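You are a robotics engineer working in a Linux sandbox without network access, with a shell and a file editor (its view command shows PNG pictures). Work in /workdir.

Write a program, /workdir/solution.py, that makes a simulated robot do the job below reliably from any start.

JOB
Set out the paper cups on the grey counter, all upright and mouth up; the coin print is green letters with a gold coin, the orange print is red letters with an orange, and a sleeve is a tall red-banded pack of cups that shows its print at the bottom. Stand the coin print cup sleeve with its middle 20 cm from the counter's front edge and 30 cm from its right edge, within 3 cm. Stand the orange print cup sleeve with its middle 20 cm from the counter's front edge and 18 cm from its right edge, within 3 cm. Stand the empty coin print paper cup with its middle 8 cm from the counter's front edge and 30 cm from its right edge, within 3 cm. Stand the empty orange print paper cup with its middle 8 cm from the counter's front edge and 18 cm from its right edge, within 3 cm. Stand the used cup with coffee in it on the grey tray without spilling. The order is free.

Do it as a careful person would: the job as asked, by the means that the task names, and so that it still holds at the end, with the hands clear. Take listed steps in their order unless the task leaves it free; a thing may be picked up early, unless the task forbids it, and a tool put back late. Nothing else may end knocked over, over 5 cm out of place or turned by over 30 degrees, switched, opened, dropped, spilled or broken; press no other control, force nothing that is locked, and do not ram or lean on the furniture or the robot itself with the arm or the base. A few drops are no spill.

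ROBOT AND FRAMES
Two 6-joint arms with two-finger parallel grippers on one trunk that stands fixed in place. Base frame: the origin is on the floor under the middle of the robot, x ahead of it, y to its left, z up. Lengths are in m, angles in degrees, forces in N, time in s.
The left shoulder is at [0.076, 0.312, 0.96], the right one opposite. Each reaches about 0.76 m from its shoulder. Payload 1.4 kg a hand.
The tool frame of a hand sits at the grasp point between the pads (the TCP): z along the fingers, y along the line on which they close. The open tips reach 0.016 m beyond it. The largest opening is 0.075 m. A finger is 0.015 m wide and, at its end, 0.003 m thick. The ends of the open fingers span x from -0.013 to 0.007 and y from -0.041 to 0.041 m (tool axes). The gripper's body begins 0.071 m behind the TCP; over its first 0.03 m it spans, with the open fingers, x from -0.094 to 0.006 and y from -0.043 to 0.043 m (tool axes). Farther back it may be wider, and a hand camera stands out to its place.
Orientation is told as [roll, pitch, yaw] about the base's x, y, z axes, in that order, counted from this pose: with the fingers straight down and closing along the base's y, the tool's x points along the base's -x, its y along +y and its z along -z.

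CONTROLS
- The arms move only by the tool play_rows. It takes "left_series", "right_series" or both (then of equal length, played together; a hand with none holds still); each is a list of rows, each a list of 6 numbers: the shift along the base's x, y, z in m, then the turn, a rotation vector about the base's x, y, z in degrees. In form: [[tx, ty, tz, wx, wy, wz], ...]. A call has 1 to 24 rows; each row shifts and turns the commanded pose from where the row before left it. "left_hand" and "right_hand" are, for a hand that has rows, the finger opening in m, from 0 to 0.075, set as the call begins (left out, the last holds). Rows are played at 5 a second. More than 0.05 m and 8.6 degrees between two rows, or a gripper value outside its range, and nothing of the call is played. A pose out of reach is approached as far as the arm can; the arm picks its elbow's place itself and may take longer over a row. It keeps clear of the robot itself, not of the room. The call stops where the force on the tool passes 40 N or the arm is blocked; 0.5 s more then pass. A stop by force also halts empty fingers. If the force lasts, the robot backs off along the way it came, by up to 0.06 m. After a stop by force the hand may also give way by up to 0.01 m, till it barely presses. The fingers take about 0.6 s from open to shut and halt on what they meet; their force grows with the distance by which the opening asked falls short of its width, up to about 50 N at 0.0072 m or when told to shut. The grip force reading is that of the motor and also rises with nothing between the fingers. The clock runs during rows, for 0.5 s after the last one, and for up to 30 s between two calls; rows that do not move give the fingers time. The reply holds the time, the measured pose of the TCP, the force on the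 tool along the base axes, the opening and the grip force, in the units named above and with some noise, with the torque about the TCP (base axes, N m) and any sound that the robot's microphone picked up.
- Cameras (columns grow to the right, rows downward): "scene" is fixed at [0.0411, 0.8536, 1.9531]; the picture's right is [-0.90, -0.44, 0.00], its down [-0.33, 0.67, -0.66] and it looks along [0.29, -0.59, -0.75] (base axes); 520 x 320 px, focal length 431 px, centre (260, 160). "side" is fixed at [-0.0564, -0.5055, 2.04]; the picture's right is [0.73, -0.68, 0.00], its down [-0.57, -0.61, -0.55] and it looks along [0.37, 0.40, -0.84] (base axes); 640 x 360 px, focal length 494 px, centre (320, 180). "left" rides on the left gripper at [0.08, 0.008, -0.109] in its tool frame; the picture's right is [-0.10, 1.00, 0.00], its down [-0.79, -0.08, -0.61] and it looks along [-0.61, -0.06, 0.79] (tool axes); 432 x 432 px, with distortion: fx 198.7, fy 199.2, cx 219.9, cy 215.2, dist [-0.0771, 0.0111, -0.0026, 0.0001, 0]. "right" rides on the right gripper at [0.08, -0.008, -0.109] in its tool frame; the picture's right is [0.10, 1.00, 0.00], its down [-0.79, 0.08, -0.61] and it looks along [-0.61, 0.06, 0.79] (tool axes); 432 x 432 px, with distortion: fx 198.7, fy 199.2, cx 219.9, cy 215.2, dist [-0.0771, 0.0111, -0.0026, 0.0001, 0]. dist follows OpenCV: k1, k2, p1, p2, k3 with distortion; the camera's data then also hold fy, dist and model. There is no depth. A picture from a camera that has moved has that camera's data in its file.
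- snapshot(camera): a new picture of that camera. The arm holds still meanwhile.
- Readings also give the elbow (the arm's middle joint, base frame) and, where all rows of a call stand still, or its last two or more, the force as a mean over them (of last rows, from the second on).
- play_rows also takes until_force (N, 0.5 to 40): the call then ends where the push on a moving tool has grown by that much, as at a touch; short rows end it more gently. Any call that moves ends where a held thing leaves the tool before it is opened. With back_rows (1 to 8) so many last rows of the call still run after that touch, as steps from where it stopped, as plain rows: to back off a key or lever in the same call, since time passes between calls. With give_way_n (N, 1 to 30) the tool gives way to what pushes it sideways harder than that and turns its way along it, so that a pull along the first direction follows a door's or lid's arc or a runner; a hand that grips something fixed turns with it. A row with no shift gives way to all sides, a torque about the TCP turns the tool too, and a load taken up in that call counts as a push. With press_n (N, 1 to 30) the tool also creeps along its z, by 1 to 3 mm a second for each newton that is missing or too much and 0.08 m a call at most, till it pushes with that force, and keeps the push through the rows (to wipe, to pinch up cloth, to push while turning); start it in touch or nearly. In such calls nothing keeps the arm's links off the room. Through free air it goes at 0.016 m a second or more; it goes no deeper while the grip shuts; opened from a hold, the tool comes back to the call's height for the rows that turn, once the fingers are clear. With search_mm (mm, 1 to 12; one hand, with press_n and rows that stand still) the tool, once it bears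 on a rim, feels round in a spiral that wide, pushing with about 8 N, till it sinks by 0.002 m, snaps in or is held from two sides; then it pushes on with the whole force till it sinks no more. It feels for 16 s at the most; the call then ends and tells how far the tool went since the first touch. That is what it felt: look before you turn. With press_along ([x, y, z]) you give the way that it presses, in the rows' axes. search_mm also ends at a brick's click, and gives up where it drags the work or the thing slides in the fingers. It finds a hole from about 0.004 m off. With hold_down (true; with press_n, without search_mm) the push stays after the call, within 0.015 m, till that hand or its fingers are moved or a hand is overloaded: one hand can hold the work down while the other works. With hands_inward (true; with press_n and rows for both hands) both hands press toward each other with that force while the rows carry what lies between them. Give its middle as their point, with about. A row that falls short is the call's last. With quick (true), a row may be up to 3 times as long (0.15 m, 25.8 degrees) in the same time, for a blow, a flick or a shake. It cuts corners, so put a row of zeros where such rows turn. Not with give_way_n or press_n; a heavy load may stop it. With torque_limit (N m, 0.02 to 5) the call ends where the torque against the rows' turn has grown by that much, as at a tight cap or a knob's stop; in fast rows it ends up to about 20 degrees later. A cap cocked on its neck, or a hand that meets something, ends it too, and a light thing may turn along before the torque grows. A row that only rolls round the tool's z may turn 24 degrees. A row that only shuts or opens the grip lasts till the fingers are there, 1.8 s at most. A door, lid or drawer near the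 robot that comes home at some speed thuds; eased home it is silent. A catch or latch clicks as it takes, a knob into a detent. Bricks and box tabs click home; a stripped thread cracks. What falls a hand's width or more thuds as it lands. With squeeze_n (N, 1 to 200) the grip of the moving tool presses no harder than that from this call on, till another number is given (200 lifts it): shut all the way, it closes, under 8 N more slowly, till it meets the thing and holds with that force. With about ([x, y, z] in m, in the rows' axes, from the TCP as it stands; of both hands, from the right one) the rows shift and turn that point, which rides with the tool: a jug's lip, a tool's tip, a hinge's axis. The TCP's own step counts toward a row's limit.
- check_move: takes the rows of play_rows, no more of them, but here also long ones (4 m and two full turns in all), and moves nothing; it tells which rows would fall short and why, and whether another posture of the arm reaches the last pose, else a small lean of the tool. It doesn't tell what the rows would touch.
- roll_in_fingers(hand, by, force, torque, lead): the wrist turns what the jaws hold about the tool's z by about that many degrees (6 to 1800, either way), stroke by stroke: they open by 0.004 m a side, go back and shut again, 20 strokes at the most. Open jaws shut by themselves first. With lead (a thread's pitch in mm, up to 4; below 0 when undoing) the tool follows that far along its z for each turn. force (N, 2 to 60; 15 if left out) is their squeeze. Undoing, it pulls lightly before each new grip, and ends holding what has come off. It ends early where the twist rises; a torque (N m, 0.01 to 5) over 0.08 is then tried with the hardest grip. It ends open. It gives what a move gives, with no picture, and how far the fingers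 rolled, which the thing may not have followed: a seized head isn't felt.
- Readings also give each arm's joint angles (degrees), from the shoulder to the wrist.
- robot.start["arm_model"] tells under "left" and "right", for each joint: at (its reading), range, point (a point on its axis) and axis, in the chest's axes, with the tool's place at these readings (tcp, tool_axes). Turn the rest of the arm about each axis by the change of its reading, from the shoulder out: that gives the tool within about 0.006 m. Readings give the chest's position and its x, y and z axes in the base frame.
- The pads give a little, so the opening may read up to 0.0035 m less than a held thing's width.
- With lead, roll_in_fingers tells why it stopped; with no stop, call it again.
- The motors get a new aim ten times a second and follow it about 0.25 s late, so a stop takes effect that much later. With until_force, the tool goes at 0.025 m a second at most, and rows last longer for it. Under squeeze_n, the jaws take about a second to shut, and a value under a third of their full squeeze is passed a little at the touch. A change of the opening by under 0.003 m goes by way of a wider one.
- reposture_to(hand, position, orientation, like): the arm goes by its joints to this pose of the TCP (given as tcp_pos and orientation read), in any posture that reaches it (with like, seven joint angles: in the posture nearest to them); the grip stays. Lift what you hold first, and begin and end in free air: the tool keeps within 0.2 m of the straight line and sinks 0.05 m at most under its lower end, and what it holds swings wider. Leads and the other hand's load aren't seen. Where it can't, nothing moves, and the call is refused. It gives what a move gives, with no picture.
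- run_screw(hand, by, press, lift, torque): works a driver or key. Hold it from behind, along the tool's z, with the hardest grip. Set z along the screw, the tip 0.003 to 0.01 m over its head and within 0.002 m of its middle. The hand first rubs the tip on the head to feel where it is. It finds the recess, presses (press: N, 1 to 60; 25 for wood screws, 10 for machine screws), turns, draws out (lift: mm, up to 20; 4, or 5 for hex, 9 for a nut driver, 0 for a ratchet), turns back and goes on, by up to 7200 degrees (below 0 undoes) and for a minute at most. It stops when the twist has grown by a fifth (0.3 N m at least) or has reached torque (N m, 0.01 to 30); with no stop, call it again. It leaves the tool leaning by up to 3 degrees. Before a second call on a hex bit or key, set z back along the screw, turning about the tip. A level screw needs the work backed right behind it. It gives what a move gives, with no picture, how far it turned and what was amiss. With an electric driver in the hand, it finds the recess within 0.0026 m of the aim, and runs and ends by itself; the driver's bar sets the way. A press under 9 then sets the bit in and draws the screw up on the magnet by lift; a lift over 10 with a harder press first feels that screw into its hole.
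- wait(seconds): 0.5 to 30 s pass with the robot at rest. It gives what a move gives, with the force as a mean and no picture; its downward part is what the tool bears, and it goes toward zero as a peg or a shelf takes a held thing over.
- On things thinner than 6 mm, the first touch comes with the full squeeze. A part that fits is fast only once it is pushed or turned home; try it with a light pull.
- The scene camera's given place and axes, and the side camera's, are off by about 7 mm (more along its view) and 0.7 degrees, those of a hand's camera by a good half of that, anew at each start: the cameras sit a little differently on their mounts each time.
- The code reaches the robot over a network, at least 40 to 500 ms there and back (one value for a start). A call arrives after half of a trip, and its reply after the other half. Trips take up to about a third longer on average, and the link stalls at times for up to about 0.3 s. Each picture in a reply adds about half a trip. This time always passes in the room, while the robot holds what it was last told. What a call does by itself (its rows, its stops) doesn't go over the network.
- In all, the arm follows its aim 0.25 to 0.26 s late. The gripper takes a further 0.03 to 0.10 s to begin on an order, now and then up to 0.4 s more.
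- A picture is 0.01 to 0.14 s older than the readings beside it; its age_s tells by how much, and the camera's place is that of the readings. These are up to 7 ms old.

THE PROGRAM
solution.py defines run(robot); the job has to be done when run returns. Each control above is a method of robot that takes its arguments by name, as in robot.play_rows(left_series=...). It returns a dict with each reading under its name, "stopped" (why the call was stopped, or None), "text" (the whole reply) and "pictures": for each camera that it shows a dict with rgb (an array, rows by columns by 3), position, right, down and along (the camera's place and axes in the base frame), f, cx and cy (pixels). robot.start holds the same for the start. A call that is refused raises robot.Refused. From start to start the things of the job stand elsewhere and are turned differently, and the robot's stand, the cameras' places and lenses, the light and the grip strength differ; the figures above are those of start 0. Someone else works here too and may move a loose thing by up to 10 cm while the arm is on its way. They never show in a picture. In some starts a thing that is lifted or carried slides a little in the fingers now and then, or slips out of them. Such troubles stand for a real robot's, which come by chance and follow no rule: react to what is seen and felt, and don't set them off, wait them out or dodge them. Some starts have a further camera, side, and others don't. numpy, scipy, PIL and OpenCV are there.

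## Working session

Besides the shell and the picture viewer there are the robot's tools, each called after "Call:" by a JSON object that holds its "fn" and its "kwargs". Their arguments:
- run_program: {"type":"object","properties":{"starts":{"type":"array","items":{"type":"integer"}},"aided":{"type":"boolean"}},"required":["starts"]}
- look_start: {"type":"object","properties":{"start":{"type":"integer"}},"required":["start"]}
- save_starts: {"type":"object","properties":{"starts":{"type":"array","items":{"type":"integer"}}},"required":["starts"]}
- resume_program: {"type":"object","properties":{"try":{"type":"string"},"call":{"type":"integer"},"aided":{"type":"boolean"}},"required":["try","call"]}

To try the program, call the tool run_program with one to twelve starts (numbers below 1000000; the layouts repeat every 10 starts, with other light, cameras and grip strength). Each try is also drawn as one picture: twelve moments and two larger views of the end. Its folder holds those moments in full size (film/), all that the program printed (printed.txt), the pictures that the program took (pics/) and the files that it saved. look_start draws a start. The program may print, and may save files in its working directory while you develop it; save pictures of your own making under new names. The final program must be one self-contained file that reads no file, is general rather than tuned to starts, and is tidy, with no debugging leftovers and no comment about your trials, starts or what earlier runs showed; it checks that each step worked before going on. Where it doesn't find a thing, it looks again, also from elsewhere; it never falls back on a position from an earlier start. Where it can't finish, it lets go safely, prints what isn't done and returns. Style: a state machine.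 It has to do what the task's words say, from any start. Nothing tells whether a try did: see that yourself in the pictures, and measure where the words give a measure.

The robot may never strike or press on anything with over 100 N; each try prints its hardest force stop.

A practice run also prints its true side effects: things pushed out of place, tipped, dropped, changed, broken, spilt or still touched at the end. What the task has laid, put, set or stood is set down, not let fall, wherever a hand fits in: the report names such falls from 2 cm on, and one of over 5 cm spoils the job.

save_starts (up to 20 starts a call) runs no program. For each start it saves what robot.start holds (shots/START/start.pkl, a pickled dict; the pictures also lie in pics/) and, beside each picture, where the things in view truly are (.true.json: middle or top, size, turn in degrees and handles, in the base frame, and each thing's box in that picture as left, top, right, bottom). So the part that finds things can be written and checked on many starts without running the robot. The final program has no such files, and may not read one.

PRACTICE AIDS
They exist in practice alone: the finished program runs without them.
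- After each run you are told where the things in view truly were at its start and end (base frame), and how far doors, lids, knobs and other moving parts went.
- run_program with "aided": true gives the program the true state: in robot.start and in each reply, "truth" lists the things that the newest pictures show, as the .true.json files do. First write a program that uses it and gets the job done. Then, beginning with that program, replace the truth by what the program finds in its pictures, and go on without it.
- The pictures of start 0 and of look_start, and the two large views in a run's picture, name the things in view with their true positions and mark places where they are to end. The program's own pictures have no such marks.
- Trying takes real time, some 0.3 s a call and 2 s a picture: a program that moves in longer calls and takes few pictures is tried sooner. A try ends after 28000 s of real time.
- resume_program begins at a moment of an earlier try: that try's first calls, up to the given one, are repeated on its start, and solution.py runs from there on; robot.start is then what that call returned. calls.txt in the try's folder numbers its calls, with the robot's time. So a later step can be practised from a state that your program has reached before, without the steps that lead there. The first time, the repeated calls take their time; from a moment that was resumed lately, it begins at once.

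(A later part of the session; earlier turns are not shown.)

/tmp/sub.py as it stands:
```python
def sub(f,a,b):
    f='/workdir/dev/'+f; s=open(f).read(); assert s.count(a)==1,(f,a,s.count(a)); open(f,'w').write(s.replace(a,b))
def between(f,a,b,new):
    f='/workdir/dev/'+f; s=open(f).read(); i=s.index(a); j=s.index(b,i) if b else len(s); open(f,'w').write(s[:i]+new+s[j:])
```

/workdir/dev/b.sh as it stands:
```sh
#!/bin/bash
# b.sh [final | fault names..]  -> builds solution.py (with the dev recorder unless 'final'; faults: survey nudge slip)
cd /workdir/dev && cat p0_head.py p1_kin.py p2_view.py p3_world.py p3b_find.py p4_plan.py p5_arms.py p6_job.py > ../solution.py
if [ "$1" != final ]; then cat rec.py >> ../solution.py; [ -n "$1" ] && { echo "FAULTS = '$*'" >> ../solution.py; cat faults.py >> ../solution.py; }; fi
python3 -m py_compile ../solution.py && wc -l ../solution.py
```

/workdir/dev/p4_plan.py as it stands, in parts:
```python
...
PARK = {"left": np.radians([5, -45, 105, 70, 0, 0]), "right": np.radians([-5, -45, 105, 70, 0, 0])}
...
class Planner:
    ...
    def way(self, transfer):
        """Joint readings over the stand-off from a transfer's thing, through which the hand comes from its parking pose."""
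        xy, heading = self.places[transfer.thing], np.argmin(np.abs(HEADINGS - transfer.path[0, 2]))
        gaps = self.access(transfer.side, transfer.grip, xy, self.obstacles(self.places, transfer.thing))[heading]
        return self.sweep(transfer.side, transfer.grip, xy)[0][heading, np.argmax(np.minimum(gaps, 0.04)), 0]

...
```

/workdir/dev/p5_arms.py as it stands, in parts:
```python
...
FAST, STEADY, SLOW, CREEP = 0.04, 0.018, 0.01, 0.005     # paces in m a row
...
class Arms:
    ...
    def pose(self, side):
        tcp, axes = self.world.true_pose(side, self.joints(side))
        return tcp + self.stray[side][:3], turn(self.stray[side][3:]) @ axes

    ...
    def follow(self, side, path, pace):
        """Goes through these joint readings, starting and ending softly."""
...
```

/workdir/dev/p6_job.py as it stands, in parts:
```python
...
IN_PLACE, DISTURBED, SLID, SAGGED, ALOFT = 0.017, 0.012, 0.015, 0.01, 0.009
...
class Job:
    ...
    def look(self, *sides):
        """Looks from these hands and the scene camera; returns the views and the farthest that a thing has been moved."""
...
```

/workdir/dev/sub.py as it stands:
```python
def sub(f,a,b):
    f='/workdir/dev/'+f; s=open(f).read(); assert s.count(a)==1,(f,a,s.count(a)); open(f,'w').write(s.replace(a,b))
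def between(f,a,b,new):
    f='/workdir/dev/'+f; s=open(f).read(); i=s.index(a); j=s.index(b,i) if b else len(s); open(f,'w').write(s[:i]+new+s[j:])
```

View /workdir/runs/037_start90/film.png

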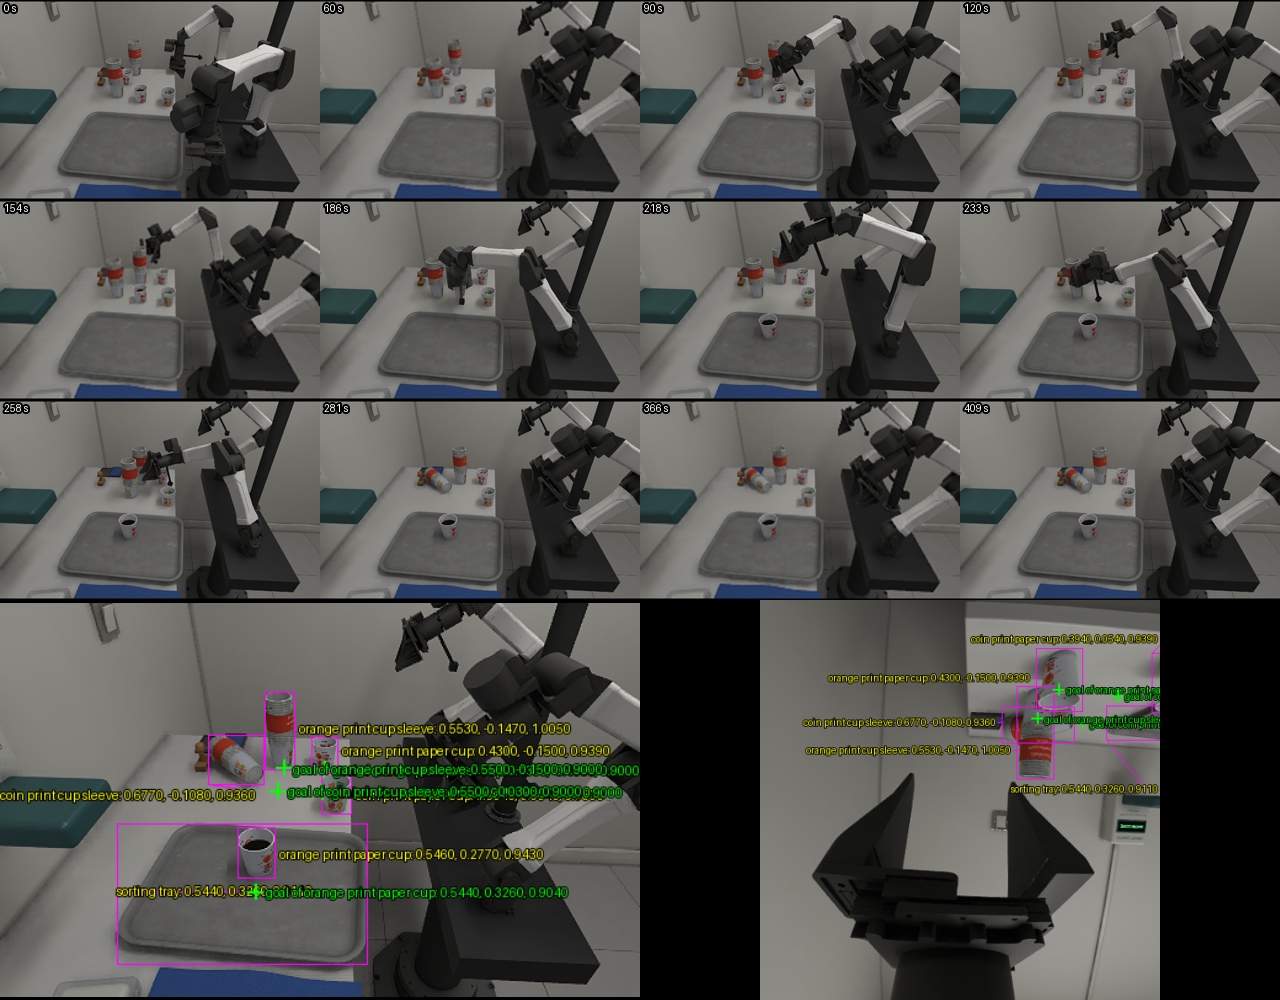

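```bash
cd /workdir; cat dev/p0_head.py dev/p6_job.py
```

```text
"""Sets out two cup sleeves and two paper cups on a counter and stands the used cup on the tray."""
import contextlib
import itertools
from dataclasses import dataclass, field
from enum import Enum

import cv2
import numpy as np
from scipy import ndimage
from scipy.spatial.transform import Rotation

COUNTER_Z = 0.9
UP = np.array([0.0, 0.0, 1.0])


def turn(vector):
    """Rotation matrix of a rotation vector in radians."""
    return Rotation.from_rotvec(vector).as_matrix()


def turn_of(matrix):
    """Rotation vector, in radians, of a rotation matrix."""
    return Rotation.from_matrix(matrix).as_rotvec()


def unit(v):
    return v / (np.linalg.norm(v, axis=-1, keepdims=True) + 1e-12)


def ramp(x, low, high):
    """0 at low, 1 at high, straight in between."""
    return np.clip((x - low) / (high - low), 0.0, 1.0)



# ---------------------------------------------------------------- the job

LOOKOUTS = np.radians([   # two rounds of the right arm's joint angles, the first counted from the way to the things
    [[0, -12, 80, 78, 0, 0], [-25, 2, 62, 76, 20, -20]],
    [[15, 2, 62, 76, -15, 15], [-40, -12, 80, 70, 25, -20]]])
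MIRROR = {"right": np.ones(6), "left": np.array([-1, 1, 1, 1, -1, -1])}
SLEEVE_SQUEEZE, CUP_SQUEEZE, COFFEE_SQUEEZE = 20, 2, 2.5   # a single paper cup is easily dented
IN_PLACE, DISTURBED, SLID, SAGGED, ALOFT = 0.017, 0.012, 0.015, 0.01, 0.009
ALIGNED, MOST_SHORT = (0.005, 0.004, 0.005), 0.009   # the fingers' miss ahead, sideways and up; how far short they may hold a sleeve
MOST_TRANSFERS, MOST_TRIES, MOST_SURVEYS, MOST_STOPS = 24, 7, 4, 4


class State(Enum):
    START, SURVEY, PLAN, REACH, APPROACH, ALIGN, GRASP, LIFT, CARRY, RECOVER, SET_DOWN, RELEASE, WITHDRAW, RETREAT, END = range(15)


AFTER_A_STOP = {   # the next state after a move is cut short, and the one once that has happened too often
    State.START: (State.START, State.END),
    State.SURVEY: (State.START, State.END),
    State.PLAN: (State.PLAN, State.END),
    State.REACH: (State.RETREAT, State.RETREAT),
    State.APPROACH: (State.WITHDRAW, State.WITHDRAW),
    State.ALIGN: (State.WITHDRAW, State.WITHDRAW),
    State.GRASP: (State.RECOVER, State.RELEASE),
    State.LIFT: (State.RECOVER, State.RECOVER),
    State.CARRY: (State.RECOVER, State.RECOVER),
    State.RECOVER: (State.RECOVER, State.SET_DOWN),
    State.SET_DOWN: (State.SET_DOWN, State.RELEASE),
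    State.RELEASE: (State.RELEASE, State.END),
    State.WITHDRAW: (State.WITHDRAW, State.RETREAT),
    State.RETREAT: (State.RETREAT, State.END),
}


class Job:
    """The state machine: each state is a method that does one step, checks it and names the next state."""

    def __init__(self, robot):
        self.robot = robot
        self.world = Scene(robot.start)
        self.arms = Arms(robot, self.world)
        self.planner = self.move = None
        self.route = None                  # what is left of the move's path
        self.load = self.first_load = None   # the held thing's foot in the tool frame, now and as it was taken
        self.free_lead = None              # the arm's lead before it took the load
        self.tried = []
        self.surveys = self.stops = 0
        self.undone = "nothing has been set out"

    def run(self):
        state = State.START
        while state is not State.END:
            try:
                state = getattr(self, state.name.lower())()
            except (Stopped, self.robot.Refused) as trouble:
                print(f"{state.name} was cut short: {trouble}")
                self.stops += 1
                state = AFTER_A_STOP[state][self.stops > MOST_STOPS]
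        print(f"Not done: {self.undone}." if self.undone else "All five things stand in their places.")

    # --- looking

    def picture(self, camera):
        picture = self.robot.snapshot(camera=camera)["pictures"][camera]
        return self.world.view(camera, picture, self.arms.readings(), {side: self.arms.width(side) for side in SIDES})

    def look(self, *sides):
        """Looks from these hands and the scene camera; returns the views and the farthest that a thing has been moved."""
        if self.load is not None:
            self.world.hold(self.move.thing, self.load_foot())
        views = [self.picture(camera) for camera in (*sides, "scene")]
        shift = self.world.track(views)
        for side, view in zip(sides, views):
            self.arms.stray[side] = view.stray
        return views, shift

    def look_round(self, side, lookouts):
        """Pictures from one hand at those of these lookouts that are clear of the things."""
        views, planner = [], Planner(self.world)
        middle = np.mean([self.world.xy(thing) for thing in self.world.things] or [(0.55, 0.0)], 0) - self.world.shoulder[side][:2]
        for joints in lookouts * MIRROR[side]:
            joints[0] = np.clip(joints[0] + np.arctan2(middle[1], middle[0]), -0.7, 0.7)
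            if planner.path_gap(side, np.array([self.arms.joints(side), joints, PARK[side]])) > 0.04:
                self.arms.follow(side, joints, FAST)
                views.append(self.picture(side))
        self.arms.follow(side, PARK[side], FAST)
        return views

    def in_place(self, thing):
        xy = self.world.xy(thing)
        if thing.role == COFFEE:
            return self.world.tray_room(xy) > ON_TRAY
        return np.linalg.norm(self.world.from_edges(xy) - GOALS[thing.role]) < IN_PLACE

    # --- the hand and its load

    def miss(self, back, rise=0.0):
        """The hand's pose at this distance before the thing, and how far it is off: ahead, sideways and up."""
        move = self.move
        tcp, axes = move.grip.tool(np.append(self.world.xy(move.thing), move.path[0, 2]), move.thing.floor, back, rise)
        return tcp, axes, (self.arms.pose(move.side)[0] - tcp) @ about(2, move.path[0, 2])

    def in_view(self):
        """Measures the thing from the hand that goes for it; returns whether it shows plainly and nothing has been moved."""
        self.world.belief.loosen(self.move.thing, (0.004, 0.004, 0))
        (view, _), shift = self.look(self.move.side)
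        return shift < DISTURBED and view.support.get(self.move.thing, (0, 0))[1] > 0.5

    def load_foot(self):
        tcp, axes = self.arms.pose(self.move.side)
        return tcp + axes @ self.load

    def load_pose(self):
        """The held thing's x and y, and the hand's heading."""
        across = self.arms.pose(self.move.side)[1][:, 1]
        return np.append(self.load_foot()[:2], np.arctan2(-across[0], across[1]))

    def sagging(self):
        return self.load_foot()[2] < COUNTER_Z + self.move.lift - SAGGED

    def check_load(self):
        """Notes where the held thing sits in the hand; returns whether it has kept its seat and nothing else has moved."""
        side, thing = self.move.side, self.move.thing
        (view, _), shift = self.look(side)
        self.world.hold(thing, self.load_foot())
        foot, clearness = self.world.find_held(view, thing, self.arms.width(side))
        if clearness > 0.5:
            self.load = view.tool[1].T @ (foot - view.tool[0])
        seated = clearness > 0.5 and np.linalg.norm(self.load - self.first_load) < SLID
        return seated and self.arms.is_holding(side) and shift < DISTURBED

    def carrying(self, poses, height):
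        """TCP and tool axes that have the held thing's foot at these x, y and headings, at this height."""
        axes = pointing(poses[..., 2], np.radians(self.move.grip.dip))
        return at_height(poses[..., :2], height) - axes @ self.load, axes

    def carry_through(self, poses):
        side = self.move.side
        self.arms.follow(side, self.arms.joints_for(side, *self.carrying(poses, COUNTER_Z + self.move.lift)), STEADY)

    # --- states

    def start(self):
        """Raises both hands and parks them, open, in front of the shoulders."""
        for side in SIDES:
            self.arms.open_fingers(side)
            tcp, axes = self.arms.pose(side)
            raised = [self.arms.joints_for(side, tcp + (-0.03, 0, 0.1), axes)] * int(tcp[2] < 1.0)
            self.arms.follow(side, np.array(raised + [PARK[side]]), FAST)
        return State.SURVEY

    def survey(self):
        """Finds everything from the fixed cameras and the hands, going to further lookouts while something is unclear."""
        self.surveys += 1
        views = [self.picture(camera) for camera in ("scene", *SIDES)]
        for _ in range(2):
            self.world.discover(views[:1])
            for view in views:
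                view.read_colours(self.world.counter_colour(view))
        for lookouts in LOOKOUTS:
            for side in SIDES:
                views += self.look_round(side, lookouts)
            unclear = self.world.survey(views)
            if not unclear:
                self.world.belief.accept()
                return State.PLAN
            views += [self.picture(camera) for camera in self.world.fixed[1:]]
        self.undone = f"I could not make out {unclear}"
        return State.SURVEY if self.surveys < MOST_SURVEYS else State.END

    def plan(self):
        """Measures where everything stands and picks the next transfer."""
        for thing in self.world.things:
            self.world.belief.loosen(thing, np.array([1, 1, 0]) * (0.015 if thing.moved else 0.002))
        views, shift = self.look(*SIDES)
        if np.isinf(shift) or sum(thing.moved for thing in self.world.things) > 1:
            self.undone = "things have gone from their places"
            return State.SURVEY if self.surveys < MOST_SURVEYS else State.END
        for thing in self.world.things:
            thing.moved = False
        misplaced = [thing for thing in self.world.things if not self.in_place(thing)]
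        faults = [f"the {thing.role} is not in its place" for thing in misplaced]
        faults += [f"the {thing.role} does not look upright" for thing in self.world.things if askew(views, thing)]
        self.undone = ", ".join(faults)
        todo = [thing for thing in misplaced if sum(move.thing is thing for move in self.tried) < MOST_TRIES]
        if not todo or len(self.tried) >= MOST_TRANSFERS:
            return State.END
        self.planner, self.stops = Planner(self.world, self.tried), 0
        self.move = self.planner.next_transfer(todo)
        return State.REACH if self.move else State.END

    def reach(self):
        """Brings the hand in front of the thing, watching on the way that nothing has been moved."""
        side = self.move.side
        self.tried.append(self.move)
        over = self.planner.way(self.move)
        for share in (0.6, 1.0):
            self.arms.follow(side, PARK[side] + share * (over - PARK[side]), FAST)
            if self.look(side)[1] > DISTURBED:
                return State.RETREAT
        self.arms.line(side, *self.miss(STAND_OFF, HOVER)[:2], STEADY, within=0.008)
        return State.APPROACH

    def approach(self):
        """Steers the open fingers round the thing by the hand's pictures."""
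        for backs in ((0.04,), (0.025, 0.012, 0.0)):
            if not self.in_view():
                return State.WITHDRAW
            for back in backs:
                self.arms.line(self.move.side, *self.miss(back)[:2], CREEP, within=0.005)
        return State.ALIGN

    def align(self):
        """Checks and trims the fingers' place. A sleeve fills them and tips if it is pushed, so there they go no deeper."""
        for _ in range(3):
            if not self.in_view():
                break
            short = max(-self.miss(0.0)[2][0], 0) * self.move.thing.sleeve
            if short > MOST_SHORT:
                break
            tcp, axes, miss = self.miss(short)
            if np.all(np.abs(miss) < ALIGNED):
                return State.GRASP
            self.arms.line(self.move.side, tcp, axes, CREEP)
        return State.WITHDRAW

    def grasp(self):
        """Shuts the fingers and checks by the opening that they have the thing."""
        side, thing = self.move.side, self.move.thing
        tcp, axes = self.arms.pose(side)
        self.load = self.first_load = axes.T @ (self.world.foot(thing) - tcp) * (1, 0, 1)
        self.route, self.free_lead = self.move.path, self.arms.lead[side]
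        self.arms.shut_fingers(side, SLEEVE_SQUEEZE if thing.sleeve else COFFEE_SQUEEZE if thing.role == COFFEE else CUP_SQUEEZE)
        return State.LIFT if self.arms.is_holding(side) else State.RELEASE

    def lift(self):
        """Raises the thing just clear of the counter, or of the tray's rim, and checks that it came along."""
        pose = np.append(self.load_foot()[:2], self.route[0, 2])
        self.arms.line(self.move.side, *self.carrying(pose, COUNTER_Z + self.move.lift), SLOW, within=0.005)
        return State.CARRY if self.check_load() and not self.sagging() else State.RECOVER

    def carry(self):
        """Carries the thing one short leg along its route and checks how it is held."""
        leg = np.array_split(self.route[1:], max(1, round(len(self.route) / 4)))[0]
        self.carry_through(leg)
        self.route = self.route[len(leg):]
        if not self.check_load():
            return State.RECOVER
        if len(self.route) == 1:
            return State.SET_DOWN
        return State.LIFT if self.sagging() else State.CARRY

    def recover(self):
        """After trouble with a load: opens fingers that have lost it, or takes it to the nearest place to stand it."""
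        self.route = self.load_pose()[None]
        self.arms.rest()
        if not self.arms.is_holding(self.move.side):
            return State.RELEASE
        self.check_load()
        route = Planner(self.world).way_down(self.move, self.load_pose())
        if len(route) > 1:
            self.carry_through(route)
        self.route = route[-1:]
        return State.SET_DOWN

    def set_down(self):
        """Lowers the thing at the end of its route until it stands; if it is held up there, takes it back."""
        side, floor = self.move.side, self.world.floor_at(self.route[-1, :2])
        self.arms.line(side, *self.carrying(self.route[-1], floor + HOVER), SLOW, within=0.006)
        pose, lead = self.load_pose(), self.arms.lead[side]
        for _ in range(3):
            self.arms.line(side, *self.carrying(pose, floor - 0.003), CREEP)
            if self.load_foot()[2] < floor + 0.001:
                return State.RELEASE
        self.check_load()
        if self.load_foot()[2] < floor + ALOFT or self.stops > MOST_STOPS:
            return State.RELEASE
        self.route = np.vstack([pose, self.move.path[self.move.nearest(pose)::-1]])
        self.arms.lead[side], self.first_load, self.stops = lead, self.load, self.stops + 1
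        return State.LIFT

    def release(self):
        """Opens the fingers and checks that they have opened."""
        side, thing = self.move.side, self.move.thing
        if self.load is not None:
            self.world.put(thing, self.load_foot()[:2], 0.008)
            thing.held, self.load, self.arms.lead[side] = False, None, self.free_lead
        self.arms.open_fingers(side)
        return State.WITHDRAW

    def withdraw(self):
        """Draws the open fingers back from the thing."""
        side, grip = self.move.side, self.move.grip
        tcp, axes = self.arms.pose(side)
        ahead = unit(np.cross(axes[:, 1], UP))
        share = ramp((self.world.foot(self.move.thing) - tcp) @ ahead + grip.lead, STAND_OFF, 0)
        for (back, rise), pace in zip(grip.way_back(), (CREEP, CREEP, SLOW)):
            self.arms.line(side, tcp + share * (rise * UP - back * ahead), axes, pace)
        self.look(side)
        return State.RETREAT

    def retreat(self):
        """Parks the hand by the roomiest way."""
        side = self.move.side
        self.arms.follow(side, Planner(self.world).way_out(side, self.arms.joints(side)), FAST)
        return State.PLAN


def run(robot):
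    Job(robot).run()
```

```bash
cd /workdir; cat dev/p4_plan.py dev/p5_arms.py
```

```text
# ---------------------------------------------------------------- planning

GOALS = {"coin sleeve": (0.20, 0.30), "orange sleeve": (0.20, 0.18), "coin cup": (0.08, 0.30), "orange cup": (0.08, 0.18)}
PARK = {"left": np.radians([5, -45, 105, 70, 0, 0]), "right": np.radians([-5, -45, 105, 70, 0, 0])}
HEADINGS = np.radians(np.arange(-90, 90.1, 7.5))
CELL, STAND_OFF, HOVER, RISES = 0.015, 0.06, 0.012, (0.09, 0.2)
LIFT, LIFT_OVER_RIM = 0.018, 0.038
MARGINS = (0.03, 0.023, 0.018, 0.014, 0.011, 0.008, 0.005)
SHOULDER_ROOM = 0.09   # the hand's camera keeps this far from its own shoulder
ON_TRAY = 0.055        # this far inside the tray's edge a cup stands clear of the rim
SPARE_AREA = (0.27, 0.48)   # a thing waits no farther than this from the counter's front and right edges
MOST_STATES = 800      # a search for an order gives up after so many layouts
TRAY = "tray"


@dataclass(frozen=True)
class Grip:
    """A hold from the side: the fingers' dip, the TCP's height over the foot and its lead past the thing's axis."""
    dip: float
    height: float
    lead: float
    cost: float
    duck: float = 0.0   # fingers that a thing fills leave it downward, so that a pinch cannot drag it over

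    def way_back(self):
        """The distances back and the rises by which the open fingers leave a thing."""
        return (0.008, -self.duck), (0.027, 0.005 - self.duck), (STAND_OFF, HOVER)

    def tool(self, poses, floor, back=0.0, rise=0.0):
        """TCP and tool axes for a thing at x, y with the hand at a heading."""
        tcp = at_height(poses[..., :2], floor + self.height + rise) + (self.lead - back) * level_direction(poses[..., 2])
        return tcp, pointing(poses[..., 2], np.radians(self.dip))


SLEEVE_GRIPS = (Grip(13, 0.096, -0.011, 0.0, 0.016), Grip(18, 0.094, -0.011, 3.0, 0.016), Grip(8, 0.108, -0.011, 8.0, 0.016))
CUP_GRIPS = (Grip(45, 0.04, -0.008, 0.0), Grip(32, 0.045, -0.002, 2.0), Grip(60, 0.045, -0.014, 3.0), Grip(21, 0.06, -0.005, 8.0))


@dataclass
class Transfer:
    """One thing taken by one arm along a path of x, y and heading."""
    thing: Thing
    side: str
    grip: Grip
    path: np.ndarray
    lift: float
    cost: float

    def nearest(self, pose):
        """Index of the path's step that is nearest to this x, y and heading."""
        return np.argmin(np.linalg.norm((self.path - pose) * (1, 1, 0.1), axis=1))


def rounded(xy):
    return tuple(np.round(xy, 4).tolist())


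def distance_out(across, above):
    """Distance from a solid, given the distances from its side and from its top."""
    return np.hypot(np.maximum(across, 0), np.maximum(above, 0)) + np.minimum(np.maximum(across, above), 0)


def remembered(method):
    """Keeps what a method returns in its object's memory."""
    def recall(self, *arguments):
        key = (method, *arguments)
        if key not in self.memory:
            self.memory[key] = method(self, *arguments)
        return self.memory[key]
    return recall


class Planner:
    """Finds an order of transfers, and ways for the hand, that keep clear of everything as it now stands."""

    def __init__(self, world, tried=()):
        self.world, self.tried, self.memory = world, tried, {}
        self.places = {thing: rounded(world.xy(thing)) for thing in world.things}
        if "counter" in world.belief.index and world.things:
            corner, far = world.on_counter((0, 0)), max(x for x, _ in self.places.values())
            self.origin = corner + 0.02
            axes = [np.arange(self.origin[0], far + 2 * CELL, CELL), self.origin[1] + np.arange(0, 0.75, CELL), HEADINGS]
            self.cells = np.stack(np.meshgrid(*axes, indexing="ij"), -1)

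    # --- clearance

    def obstacles(self, places, but=None):
        """The tray and, as (x, y, top), the things at these places."""
        tops = [(*xy, round(self.world.floor_at(xy) + self.world.height(thing), 3))
                for thing, xy in places.items() if thing is not but]
        return tops + [TRAY] * (self.world.tray is not None)

    def low_balls(self, side, joints):
        """The balls from the forearm on; the upper arm stays high above the things."""
        centres, radii = self.world.balls(side, joints)
        return centres[..., 8:, :].astype(np.float32), radii[8:].astype(np.float32)

    def gap(self, balls, obstacle):
        """Least distance of each set of balls from an obstacle."""
        centres, radii = balls
        if obstacle == TRAY:
            room = self.world.tray_room(centres[..., :2])
            across, top = np.maximum(-room, room - 0.03), COUNTER_Z + TRAY_RIM
        else:
            across, top = np.hypot(centres[..., 0] - obstacle[0], centres[..., 1] - obstacle[1]) - BAND_RADIUS, obstacle[2]
        return (distance_out(across, centres[..., 2] - top) - radii).min(-1)

    def leeway(self, side, joints):
        """How far these readings are from a stretched arm and from the robot's own body; -1 where out of bounds."""
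        shoulder, inward = self.world.shoulder[side], 1 if side == "right" else -1
        points, (tcp, axes) = arm_points(shoulder, joints), forward(shoulder, joints)
        slack = UPPER_ARM + FOREARM - np.linalg.norm(points[..., 2, :] - points[..., 0, :], axis=-1)
        room = np.linalg.norm(tcp + axes @ HAND_BALLS[-1, :3] - shoulder, axis=-1) - SHOULDER_ROOM
        wrist = points[..., 3, :]
        free = (joint_room(joints) > 0) & (np.hypot(wrist[..., 0], wrist[..., 1]) > 0.22)
        for point in (wrist, tcp):   # the other arm is parked there
            free &= (point[..., 0] > 0.36) | (inward * point[..., 1] < 0.16)
        return np.where(free, np.minimum(slack, room), -1.0)

    def path_gap(self, side, path):
        """Least clearance along straight pieces between these joint readings."""
        joints = np.linspace(path[:-1], path[1:], 12)
        balls = self.world.balls(side, joints)
        return min([self.leeway(side, joints).min()] + [self.gap(balls, obstacle).min() for obstacle in self.obstacles(self.places)])

    @remembered
    def sweep(self, side, grip, xy):
        """Per heading and rise: the way in from the parking pose as joint readings, its balls and its leeway."""
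        poses, floor = np.column_stack([np.tile(xy, (len(HEADINGS), 1)), HEADINGS]), self.world.floor_at(xy)
        stages = [[(STAND_OFF + 0.015, rise), (STAND_OFF, HOVER), (0, 0), *grip.way_back()[:2]] for rise in RISES]
        tools = [[grip.tool(poses, floor, *stage) for stage in way] for way in stages]
        tcp, axes = (np.moveaxis([[tool[k] for tool in way] for way in tools], 2, 0) for k in (0, 1))
        joints = self.world.joints_for(side, tcp, axes)
        fine = np.concatenate([np.linspace(PARK[side], joints[:, :, 0], 10), np.linspace(joints[:, :, 0], joints[:, :, 1], 6),
                               np.linspace(joints[:, :, 1], joints[:, :, 2], 5), np.moveaxis(joints[:, :, 3:], 2, 0)])
        return joints, self.low_balls(side, fine), self.leeway(side, fine).min(0)

    @remembered
    def sweep_gap(self, side, grip, xy, obstacle):
        return self.gap(self.sweep(side, grip, xy)[1], obstacle).min(0)

    def access(self, side, grip, xy, obstacles):
        """Per heading and rise: the clearance on the way in to a thing at xy, or out again."""
        return np.min([self.sweep(side, grip, xy)[2]] + [self.sweep_gap(side, grip, xy, obstacle) for obstacle in obstacles], 0)

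    @remembered
    def carry_space(self, side, grip, lift):
        """Per cell, with a lifted thing: the arm's leeway, its balls where it has any, and the strain on its joints."""
        joints = self.world.joints_for(side, *grip.tool(self.cells, COUNTER_Z, rise=lift - 0.008))
        leeway = self.leeway(side, joints).astype(np.float32)
        return leeway, self.low_balls(side, joints[leeway > 0]), ramp(joint_room(joints), 0.35, 0)

    def load_gap(self, xy, lift, obstacle):
        """Distance of a lifted thing at these places from an obstacle."""
        if obstacle != TRAY:
            return np.linalg.norm(xy - obstacle[:2], axis=1) - 2 * BAND_RADIUS
        return -self.world.tray_room(xy) - FOOT_RADIUS - 0.003 + (lift >= LIFT_OVER_RIM)

    @remembered
    def carry_gap(self, side, grip, lift, obstacle):
        leeway, balls, _ = self.carry_space(side, grip, lift)
        reach, gaps = leeway > 0, leeway.copy()
        gaps[reach] = np.min([leeway[reach], self.gap(balls, obstacle), self.load_gap(self.cells[reach][:, :2], lift, obstacle)], 0)
        return gaps

    def around(self, xy):
        """Index of the four columns of cells round a place."""
        i, j = np.clip((np.subtract(xy, self.origin) // CELL).astype(int), 0, np.array(self.cells.shape[:2]) - 2)
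        return np.s_[i:i + 2, j:j + 2]

    # --- single transfers

    def options(self, places, thing, target, margin):
        """The arms and grips that can do a transfer, with their clearances at its ends and in between."""
        obstacles, ends = self.obstacles(places, thing), (places[thing], target)
        lift = LIFT_OVER_RIM if max(map(self.world.floor_at, ends)) > COUNTER_Z else LIFT
        for grip, side in itertools.product(SLEEVE_GRIPS if thing.sleeve else CUP_GRIPS, SIDES):
            access = [self.access(side, grip, xy, obstacles).max(1) for xy in ends]
            if min(gaps.max() for gaps in access) >= margin:
                carry = np.min([self.carry_gap(side, grip, lift, obstacle) for obstacle in obstacles], 0)
                labels = ndimage.label(carry >= margin)[0]
                regions = [labels[self.around(xy)][..., gaps >= margin] for xy, gaps in zip(ends, access)]
                if np.intersect1d(*regions).any():
                    yield side, grip, lift, access, carry

    def route(self, thing, target, margin, side, grip, lift, access, carry):
        """The cheapest path through the free cells: short, roomy, easy on the joints and unlike those tried before."""
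        def crowding(gaps):
            return np.where(gaps >= margin, 4 * ramp(gaps, 0.05, 0) ** 3, np.inf)

        toll = 0.01 + crowding(carry) + self.carry_space(side, grip, lift)[2] ** 2
        steps = np.linalg.norm(np.moveaxis(np.indices((3, 3, 3)) - 1, 0, -1), axis=-1) * 0.3
        first, last = (np.full(toll.shape, np.inf) for _ in range(2))
        for end, xy, gaps in zip((first, last), (self.places[thing], target), access):
            end[self.around(xy)] = 5 * (crowding(gaps) + toll[self.around(xy)])
        for old in self.tried:
            if (old.thing, old.side, old.grip) == (thing, side, grip):
                first += 8 * ramp(np.abs(HEADINGS - old.path[0, 2]), 0.4, 0)
        cost, before = last, None
        while not np.array_equal(cost, before):
            cost, before = np.minimum(cost, ndimage.grey_erosion(cost, structure=-steps, mode="nearest") + toll), cost
        trail = [np.unravel_index(np.argmin(cost + first), cost.shape)]
        total, padded = (cost + first).min(), np.pad(cost, 1, constant_values=np.inf)
        while cost[trail[-1]] < last[trail[-1]]:
            near = padded[tuple(slice(k, k + 3) for k in trail[-1])] + steps
            near[1, 1, 1] = np.inf
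            trail.append(tuple(np.add(trail[-1], np.unravel_index(np.argmin(near), near.shape)) - 1))
        path = np.array([self.cells[cell] for cell in trail + trail[-1:] * (len(trail) == 1)])
        path[0, :2], path[-1, :2] = self.places[thing], target
        for _ in range(2):
            path[1:-1] = (path[:-2] + 2 * path[1:-1] + path[2:]) / 4
        return Transfer(thing, side, grip, path, lift, total + grip.cost)

    def transfer(self, thing, target, margin):
        routes = [self.route(thing, target, margin, *option) for option in self.options(self.places, thing, target, margin)]
        return min(routes, key=lambda route: route.cost)

    def way(self, transfer):
        """Joint readings over the stand-off from a transfer's thing, through which the hand comes from its parking pose."""
        xy, heading = self.places[transfer.thing], np.argmin(np.abs(HEADINGS - transfer.path[0, 2]))
        gaps = self.access(transfer.side, transfer.grip, xy, self.obstacles(self.places, transfer.thing))[heading]
        return self.sweep(transfer.side, transfer.grip, xy)[0][heading, np.argmax(np.minimum(gaps, 0.04)), 0]

    def way_out(self, side, joints):
        """The roomiest path of joint readings from here to the parking pose."""
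        tcp, axes = self.world.true_pose(side, joints)
        ahead = unit(np.cross(axes[:, 1], UP))
        paths = [np.array([self.world.joints_for(side, tcp + rise * UP - back * ahead, axes), PARK[side]])
                 for rise in (RISES[0] - HOVER, RISES[1] - HOVER, 0.02) for back in (0.015, 0.06, 0.0)]
        return max(paths, key=lambda path: min(self.path_gap(side, np.vstack([0.8 * joints + 0.2 * path[0], path])), 0.03))

    def way_down(self, transfer, pose):
        """The part of a transfer's path from this pose to the nearest place where its thing can be stood and left."""
        side, path, obstacles = transfer.side, transfer.path, self.obstacles(self.places, transfer.thing)

        def gaps(back, rise):
            balls = self.world.balls(side, self.world.joints_for(side, *transfer.grip.tool(path, COUNTER_Z, back, rise)))
            return np.min([self.gap(balls, obstacle) for obstacle in obstacles], 0)

        steps, here = np.arange(len(path)), transfer.nearest(pose)
        passing = np.min([gaps(0, transfer.lift)] + [self.load_gap(path[:, :2], transfer.lift, each) for each in obstacles], 0)
        regions = ndimage.label((passing > 0.002) | (steps == here))[0]
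        leaving = np.min([passing] + [gaps(*stage) for stage in ((0, 0), *transfer.grip.way_back())], 0)
        room = self.world.tray_room(path[:, :2])
        on_rim = (room > -FOOT_RADIUS - 0.008) & (room < ON_TRAY)
        last = np.argmin(np.abs(steps - here) + 40 * ramp(leaving, 0.015, 0) + 100 * on_rim + 200 * (regions != regions[here]))
        return path[here:last + 1] if last >= here else path[last:here + 1][::-1]

    # --- the order of transfers

    def targets(self, thing):
        """Where a thing may end: its place on the counter, or a few places on the near part of the tray."""
        if thing.role != COFFEE:
            return [rounded(self.world.on_counter(GOALS[thing.role]))]
        spots = self.world.tray[:2] + grid((-0.09, 0.09), (-0.045, 0.0), 0.045) @ flat_turn(self.world.tray[2]).T
        spots = spots[spots[:, 0] < 0.66]
        return [rounded(xy) for xy in spots[np.argsort(np.abs(spots - (0.53, spots[:, 1].min())).sum(1))][:3]]

    def spare_places(self, places, thing):
        """Free places on the counter, out of the way of the goals, where a thing may wait."""
        spots = self.cells[2::4, 2::4, 0, :2].reshape(-1, 2)
        taken = [self.world.on_counter(goal) for goal in GOALS.values()] + [xy for other, xy in places.items() if other is not thing]
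        room = np.min([np.linalg.norm(spots - xy, axis=1) for xy in taken], 0)
        free = (room > 0.11) & (self.world.tray_room(spots) < -0.05) & np.all(self.world.from_edges(spots) < SPARE_AREA, 1)
        free &= np.linalg.norm(spots - places[thing], axis=1) > 0.05
        return [rounded(xy) for xy in spots[free][np.argsort(-room[free])[:8]]]

    def order(self, places, todo, margin, detours, tried):
        """A list of (thing, target) that finishes the job with this many stops at spare places, or None."""
        if not todo:
            return []
        state = (tuple(places.values()), detours)
        if state in tried or len(tried) > MOST_STATES:
            return None
        tried.add(state)
        moves = [(thing, target, 0) for thing in todo for target in self.targets(thing)]
        unmoved = [thing for thing in places if places[thing] == self.places[thing]]
        moves += [(thing, xy, 1) for thing in unmoved if detours for xy in self.spare_places(places, thing)]
        for thing, target, detour in moves:
            if any(self.options(places, thing, target, margin)):
                left = [other for other in todo if other is not thing] + [thing] * detour
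                rest = self.order({**places, thing: target}, left, margin, detours - detour, tried)
                if rest is not None:
                    return [(thing, target)] + rest
        return None

    def next_transfer(self, todo):
        """The first transfer of the roomiest order; without one, any transfer that puts a thing in its place."""
        searches = [(margin, 0) for margin in MARGINS[:5]] + [(MARGINS[3], 1)] + [(margin, 0) for margin in MARGINS[5:]]
        searches += [(MARGINS[5], 1), (MARGINS[5], 2)]
        for wanted in [todo] + [[thing] for thing in todo]:
            for margin, detours in searches:
                order = self.order(self.places, wanted, margin, detours, set())
                if order:
                    return self.transfer(*order[0], margin)
        return None


# ---------------------------------------------------------------- moving the arms

BACKLASH = np.radians([0.22, 0.22, 0.45, 0.42, 0.32, 0.23])   # by this much friction holds each joint behind its aim
STRETCHED_BACKLASH = np.radians([0, 0.72, 0.1, 0, 0, 0])      # and by this much more on a stretched arm
TAKE_UP, MOST_LEAD = np.radians(0.15), np.radians(2)
FAST, STEADY, SLOW, CREEP = 0.04, 0.018, 0.01, 0.005     # paces in m a row
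TURN_PER_METRE = np.radians(190)
OPEN, SHUT = 0.075, 0.045
NIP, NIP_SQUEEZE = 0.0028, 25


class Stopped(Exception):
    """A move was cut short."""


class Arms:
    """Moves the arms along joint paths, leading each joint by what friction and load hold it back."""

    def __init__(self, robot, world):
        self.robot, self.world, self.reply = robot, world, robot.start
        self.aim = self.readings()
        self.lead = {side: np.zeros(6) for side in SIDES}
        self.stray = {side: np.zeros(6) for side in SIDES}   # what each hand's last picture adds to the arm's model

    def joints(self, side):
        return inverse(self.world.shoulder[side], *read_pose(self.reply, side))

    def readings(self):
        return {side: self.joints(side) for side in SIDES}

    def width(self, side):
        return self.reply[side + "_gripper_width"]

    def is_open(self, side):
        return self.width(side) > OPEN - 0.002 and self.reply[side + "_grasp_force"] < 3

    def is_holding(self, side):
        return self.width(side) > SHUT + 0.004 and not self.is_open(side)

    def pose(self, side):
        tcp, axes = self.world.true_pose(side, self.joints(side))
        return tcp + self.stray[side][:3], turn(self.stray[side][3:]) @ axes

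    def joints_for(self, side, tcp, axes):
        return self.world.joints_for(side, tcp - self.stray[side][:3], turn(-self.stray[side][3:]) @ axes)

    def play(self, side, rows, **options):
        for first in range(0, len(rows), 24):
            self.reply = self.robot.play_rows(**{side + "_series": rows[first:first + 24]}, **options)
            if self.reply["stopped"] or "out of reach" in self.reply["text"]:
                self.aim[side] = self.joints(side)
                raise Stopped(self.reply["stopped"] or "out of reach")

    def rest(self):
        self.reply = self.robot.wait(seconds=1.0)

    def set_fingers(self, side, width, **options):
        self.play(side, [[0.0] * 6] * 7, **{side + "_hand": width}, **options)

    def shut_fingers(self, side, squeeze):
        """Shuts a hand and lets it settle; a soft cup gives way, so the fingers may lose touch with it for a moment."""
        with contextlib.suppress(Stopped):
            self.set_fingers(side, SHUT, squeeze_n=squeeze)
        self.rest()

    def open_fingers(self, side):
        """Opens a hand. It does not stir for an order close to its opening, so a very wide hold is nipped tighter first."""
        for _ in range(5):
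            self.set_fingers(side, OPEN)
            if self.is_open(side):
                return
            if self.width(side) > OPEN - 0.0035:
                self.set_fingers(side, self.width(side) - NIP, squeeze_n=NIP_SQUEEZE)
        raise Stopped("the fingers did not open")

    def follow(self, side, path, pace):
        """Goes through these joint readings, starting and ending softly."""
        corners = np.vstack([self.joints(side), path])
        wanted = np.vstack([*np.linspace(corners[:-1], corners[1:], 25, endpoint=False, axis=1), corners[-1]])
        reach = np.linalg.norm(forward(0, wanted[1:])[0][:, :2], axis=1, keepdims=True)
        backlashes = BACKLASH + ramp(reach, 0.27, 0.62) * STRETCHED_BACKLASH
        lag, aims = self.aim[side] - wanted[0], [self.aim[side]]
        for step, joints, backlash in zip(np.diff(wanted, axis=0), wanted[1:], backlashes):
            lag = lag + (self.lead[side] + backlash * np.sign(step) - lag) * (1 - np.exp(-np.abs(step) / TAKE_UP))
            aims.append(joints + lag)
        steps = self.rows(side, np.array(aims))
        lengths = np.maximum(np.linalg.norm(steps[:, :3], axis=1), np.radians(np.linalg.norm(steps[:, 3:], axis=1)) / TURN_PER_METRE)
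        distance = np.concatenate([[0], np.cumsum(lengths + 1e-9)])
        time = np.linspace(0, 2 * np.pi, int(1.35 * distance[-1] / pace) + 2)
        marks = distance[-1] * (time - 0.4 * np.sin(time)) / (2 * np.pi)
        self.aim[side] = aims[-1]
        self.play(side, self.rows(side, np.transpose([np.interp(marks, distance, aim) for aim in np.transpose(aims)])).tolist())
        self.lead[side] = np.clip(self.lead[side] + 0.6 * (wanted[-1] - self.joints(side)), -MOST_LEAD, MOST_LEAD)

    def rows(self, side, aims):
        tcp, axes = forward(self.world.shoulder[side], aims)
        return np.hstack([np.diff(tcp, axis=0), np.degrees(turn_of(axes[1:] @ axes[:-1].transpose(0, 2, 1)))])

    def line(self, side, tcp, axes, pace, within=np.inf):
        """Goes straight to a true pose, with a few more tries while the TCP misses it by more than `within`."""
        shares = np.linspace(0, 1, 5)[1:, None]
        for _ in range(4):
            start, turned = self.pose(side)
            poses = start + shares * (tcp - start), turn(shares * turn_of(axes @ turned.T)) @ turned
            self.follow(side, self.joints_for(side, *poses), pace)
            if np.linalg.norm(self.pose(side)[0] - tcp) < within:
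                return
```

```bash
cd /workdir; grep -h "FAULT\|SHIFT\|SURVEY t" runs/037_start*/log.txt | cut -c1-160; cat dev/moved.py
```

```text
== -> SURVEY t=10.3 call 4 real 11
   FAULT nudge coin cup [0.478 0.262] -> [0.471 0.221] other
   FAULT armed, blind looks 1
   SHIFT 0.04019950248448347
   FAULT nudge coin cup [0.473 0.221] -> [0.509 0.186] other
   FAULT armed, blind looks 2
   SHIFT 0.04820010373432826
== -> SURVEY t=9.2 call 4 real 9
   FAULT nudge used cup [0.527 0.171] -> [0.596 0.189] other
   FAULT armed, blind looks 2
   SHIFT 0.0723671196055227
   FAULT nudge coin sleeve [ 0.71  -0.066] -> [ 0.634 -0.033] target
   FAULT armed, blind looks 0
   SHIFT 0.07941347492711806
== -> SURVEY t=10.0 call 4 real 10
   FAULT nudge orange cup [ 0.638 -0.165] -> [ 0.571 -0.129] other
   FAULT armed, blind looks 0
   SHIFT 0.0803756804014747
   FAULT nudge coin sleeve [ 0.677 -0.036] -> [ 0.6   -0.054] target
   FAULT armed, blind looks 0
   SHIFT 0.07769491617860196
== -> SURVEY t=10.4 call 4 real 11
   FAULT nudge coin cup [ 0.434 -0.082] -> [ 0.479 -0.034] other
   FAULT armed, blind looks 2
   SHIFT 0.06858935777509532
   FAULT nudge orange sleeve [ 0.641 -0.264] -> [ 0.596 -0.275] other
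   FAULT armed, blind looks 1
   SHIFT inf
   SHIFT inf
   SHIFT 0.03870723446592378
== -> SURVEY t=10.2 call 4 real 10
   FAULT nudge coin sleeve [ 0.663 -0.009] -> [ 0.585 -0.007] target
   FAULT armed, blind looks 2
   SHIFT inf
   SHIFT inf
   SHIFT inf
== -> SURVEY t=279.1 call 219 real 478
== -> SURVEY t=312.6 call 244 real 550
== -> SURVEY t=354.9 call 269 real 625
== -> SURVEY t=10.4 call 4 real 11
   FAULT nudge orange cup [ 0.436 -0.201] -> [ 0.436 -0.138] other
   FAULT armed, blind looks 0
   SHIFT inf
   SHIFT inf
   SHIFT inf
   SHIFT 0.07833421985313957
   FAULT nudge orange cup [ 0.369 -0.155] -> [ 0.429 -0.157] target
   FAULT armed, blind looks 0
   SHIFT 0.0456344168364187
# moved.py RUN.. : true moves of things while no hand is shut (aided runs)
import sys,pickle,numpy as np
for d in sys.argv[1:]:
    try: st,calls=pickle.load(open(d+'/rec.pkl','rb'))
    except Exception: continue
    known=[]; held=False; since=99; ev=[]
    for i,(n,kw,r) in enumerate([('s',{},st)]+calls):
        for s in ('left','right'):
            if kw.get(s+'_hand')==0.045: held=s
            if kw.get(s+'_hand')==0.075 and held: held=False; since=0
        if n=='play_rows' and 'right_tcp_pos' in r: last=r
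        if n=='play_rows': continue
        since+=1
        for t in r.get('truth',[]):
            if 'centre' not in t or 'door' in t['name']: continue
            c=np.array(t['centre']); same=[k for k in known if k[0]==t['name']]
            k=min(same,key=lambda k:np.linalg.norm(k[1]-c)) if same else None
            if k is None or (t['name']=='orange print paper cup' and len(same)<2 and np.linalg.norm(k[1]-c)>0.06): known.append([t['name'],c]); continue
            dist=np.linalg.norm(k[1]-c)
            near=i>3 and min(np.linalg.norm(np.array(last[s+'_tcp_pos'][:2])-c[:2]) for s in ('left','right'))<(0.04 if held else 0.09 if since<4 else 0)
            if dist>0.006 and not near: ev.append('call %d %s %s->%s'%(i,t['name'],k[1].round(3),c.round(3)))
            k[1]=c
    print(d,len(calls),*ev,sep='\n    ' if ev else ' ')
```

```bash
cd /workdir/dev; cp -r /workdir/dev /tmp/dev_backup_0315; python3 - <<'E'
from sub import *
sub('p6_job.py','''        over = self.planner.way(self.move)
        for share in (0.6, 1.0):
            self.arms.follow(side, PARK[side] + share * (over - PARK[side]), FAST)
            if self.look(side)[1] > DISTURBED:
''','''        over, before = self.planner.way(self.move)
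        for joints in (0.4 * PARK[side] + 0.6 * over, over, 0.65 * over + 0.35 * before):
            self.arms.follow(side, joints, FAST)
            if self.look(side)[1] > DISTURBED:
''')
sub('p4_plan.py','''        """Joint readings over the stand-off from a transfer's thing, through which the hand comes from its parking pose."""''',
'''        """Joint readings over and at the stand-off from a transfer's thing, by which the hand comes from its parking pose."""''')
sub('p4_plan.py','''[0][heading, np.argmax(np.minimum(gaps, 0.04)), 0]''','''[0][heading, np.argmax(np.minimum(gaps, 0.04)), :2]''')
E
grep -n "\.way(" *.py; ./b.sh nudge; cat rec.py | head -80
```

```text
good_012.py:1380:        over = self.planner.way(self.move)
last_013.py:1380:        over = self.planner.way(self.move)
last_015.py:1464:        over = self.planner.way(self.move)
last_019.py:1507:        over = self.planner.way(self.move)
p6_job.py:198:        over, before = self.planner.way(self.move)
1793 ../solution.py


# ================= DEV ONLY: recorder and log =================
import pickle, time as _time, traceback
np.set_printoptions(precision=3, suppress=True, linewidth=200)
_LOG = open('log.txt', 'w')
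def log(*a): print(*a, file=_LOG, flush=True)
def _mm(x): return (np.asarray(x) * 1000).round(1)
class _Rec:
    def __init__(s, robot): s.r = robot; s.start = robot.start; s.Refused = robot.Refused; s.calls = []; s.truth = {}; s.n = 0
    def _do(s, name, kw):
        r = getattr(s.r, name)(**kw); s.calls.append((name, kw, dict(r, pictures={c: {k: v for k, v in p.items() if k != 'rgb'} for c, p in r.get('pictures', {}).items()})))
        if r.get('heard') or r.get('stopped'): log('   !! call', len(s.calls), 'heard', r.get('heard'), 'stopped', r.get('stopped'))
        return r
    def play_rows(s, **kw): return s._do('play_rows', kw)
    def snapshot(s, **kw):
        r = s._do('snapshot', kw); s.n += 1
        for t in r.get('truth', []):
            if 'cup sleeve' in t['name'] or 'paper cup' in t['name']: s.truth.setdefault(s.n, []).append(t)
        return r
    def wait(s, **kw): return s._do('wait', kw)
def _wrap(cls, name, after):
    f = getattr(cls, name)
    def g(self, *a, **k):
        r = f(self, *a, **k); after(self, r, *a, **k); return r
    setattr(cls, name, g)
def _err(w, t):
    T = [x for n in range(_R.n - 3, _R.n + 1) for x in _R.truth.get(n, []) if ('sleeve' in x['name']) == t.sleeve]
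    if not T: return ''
    x = min(T[::-1], key=lambda x: round(np.linalg.norm(x['centre'][:2] - w.xy(t)), 2))
    return 'err %s z %.1f tilt %s' % (_mm(w.xy(t) - x['centre'][:2]), 1000 * (x['centre'][2] - x['size'][2] / 2 - 0.9), x.get('tilt'))
def _state(self, r):
    log('== ->', r.name, 't=%.1f' % self.arms.reply['time_s'], 'call', len(_R.calls), 'real %.0f' % (_time.time() - _T0))
    w = self.world
    if r is State.PLAN and self.move is None or r in (State.REACH, State.END):
        for t in w.things: log('     %-14s' % t.role, w.xy(t), w.from_edges(w.xy(t)) if 'counter' in w.belief.index else '', t.inks, '%.2f' % t.coffee, _err(w, t))
        log('     tray', w.tray, 'counter', w.belief['counter'] if 'counter' in w.belief.index else None, [np.degrees(w.belief[h][:6]).round(1) for h in SIDES])
    if r is State.REACH:
        m = self.move; log('   MOVE', m.thing.role, m.side, 'dip', m.grip.dip, 'head', np.degrees(m.path[[0, -1], 2]), 'to', m.path[-1, :2], 'n', len(m.path), 'cost %.1f' % m.cost)
    if self.move and r in (State.ALIGN, State.LIFT, State.RELEASE, State.WITHDRAW, State.RETREAT): log('   width', self.arms.width(self.move.side), self.arms.reply[self.move.side + '_grasp_force'])
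for _s in State:
    if _s is not State.END: _wrap(Job, _s.name.lower(), _state)
def _look(self, r, *cams):
    views, shift = r
    for v in views: log('   look #%d' % (_R.n - len(views) + views.index(v) + 1), v.name, 'stray', _mm(v.stray[:3]), np.degrees(v.stray[3:]).round(1), ' '.join('%s:%.2f/%.2f' % (k if isinstance(k, str) else k.role[0] + k.role.split()[-1][0], *x) for k, x in v.support.items()))
    if shift: log('   SHIFT', shift)
    if self.move and len(cams) < 2: log('      target', _err(self.world, self.move.thing), 'miss', _mm(self.miss(0.0)[2]) if self.load is None else '')
_wrap(Job, 'look', _look)
def _line(self, r, side, tcp, axes, pace, within=0):
    a, A = self.pose(side); ahead = unit(np.cross(axes[:, 1], UP))
    log('   line', side[0], 'off', _mm([(a - tcp) @ ahead, (a - tcp) @ axes[:, 1], (a - tcp)[2]]), np.degrees(turn_of(A @ axes.T)).round(1), 'lead', np.degrees(self.lead[side]).round(1), 'w', self.width(side), self.reply[side + '_grasp_force'], 'F', self.reply[side + '_wrist_force'])
_wrap(Arms, 'line', _line)
def _follow(self, r, side, path, pace):
    if pace == STEADY: q = np.atleast_2d(path)[-1]; log('      leg off', _mm(forward(0, self.joints(side))[0] - forward(0, q)[0]), 'w', self.width(side))
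_wrap(Arms, 'follow', _follow)
_wrap(Scene, 'find_held', lambda self, r, view, thing, o: log('   held: moved by', _mm(r[0] - self.foot(thing)), 'foot z %.1f' % (1000 * (r[0][2] - 0.9)), 'clear %.2f' % r[1]))
_wrap(Scene, 'survey', lambda self, r, views: log('   survey', r, len(views), [' '.join('%.2f' % x[1] for x in v.support.values()) for v in views]))
_wrap(Scene, 'discover', lambda self, r, views: log('   discover', [(t.sleeve, self.xy(t)) for t in self.things]))
_wrap(Planner, 'transfer', lambda self, r, thing, target, margin: log('   margin', margin))
_m = Scene.match
def _match(self, views, thing, xy, radius=0.012):
    r = _m(self, views, thing, xy, radius)
    if thing in self.things and np.array_equal(xy, self.xy(thing)) and r.sight >= 0.45 and r.quality < 0.95: log('      weak/shifted', thing.role, 'q %.2f sight %.2f' % (r.quality, r.sight), _mm(r.xy - xy))
    return r
Scene.match = _match
def run(robot):
    global _R, _T0
    _R = _Rec(robot); _T0 = _time.time()
    try: Job(_R).run()
    except Exception: log(traceback.format_exc()); print(traceback.format_exc()[-600:])
    finally:
        if type(robot).__name__ != 'Replay': pickle.dump((dict(robot.start, pictures={c: {k: v for k, v in p.items() if k != 'rgb'} for c, p in robot.start['pictures'].items()}), _R.calls), open('rec.pkl', 'wb'))
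```

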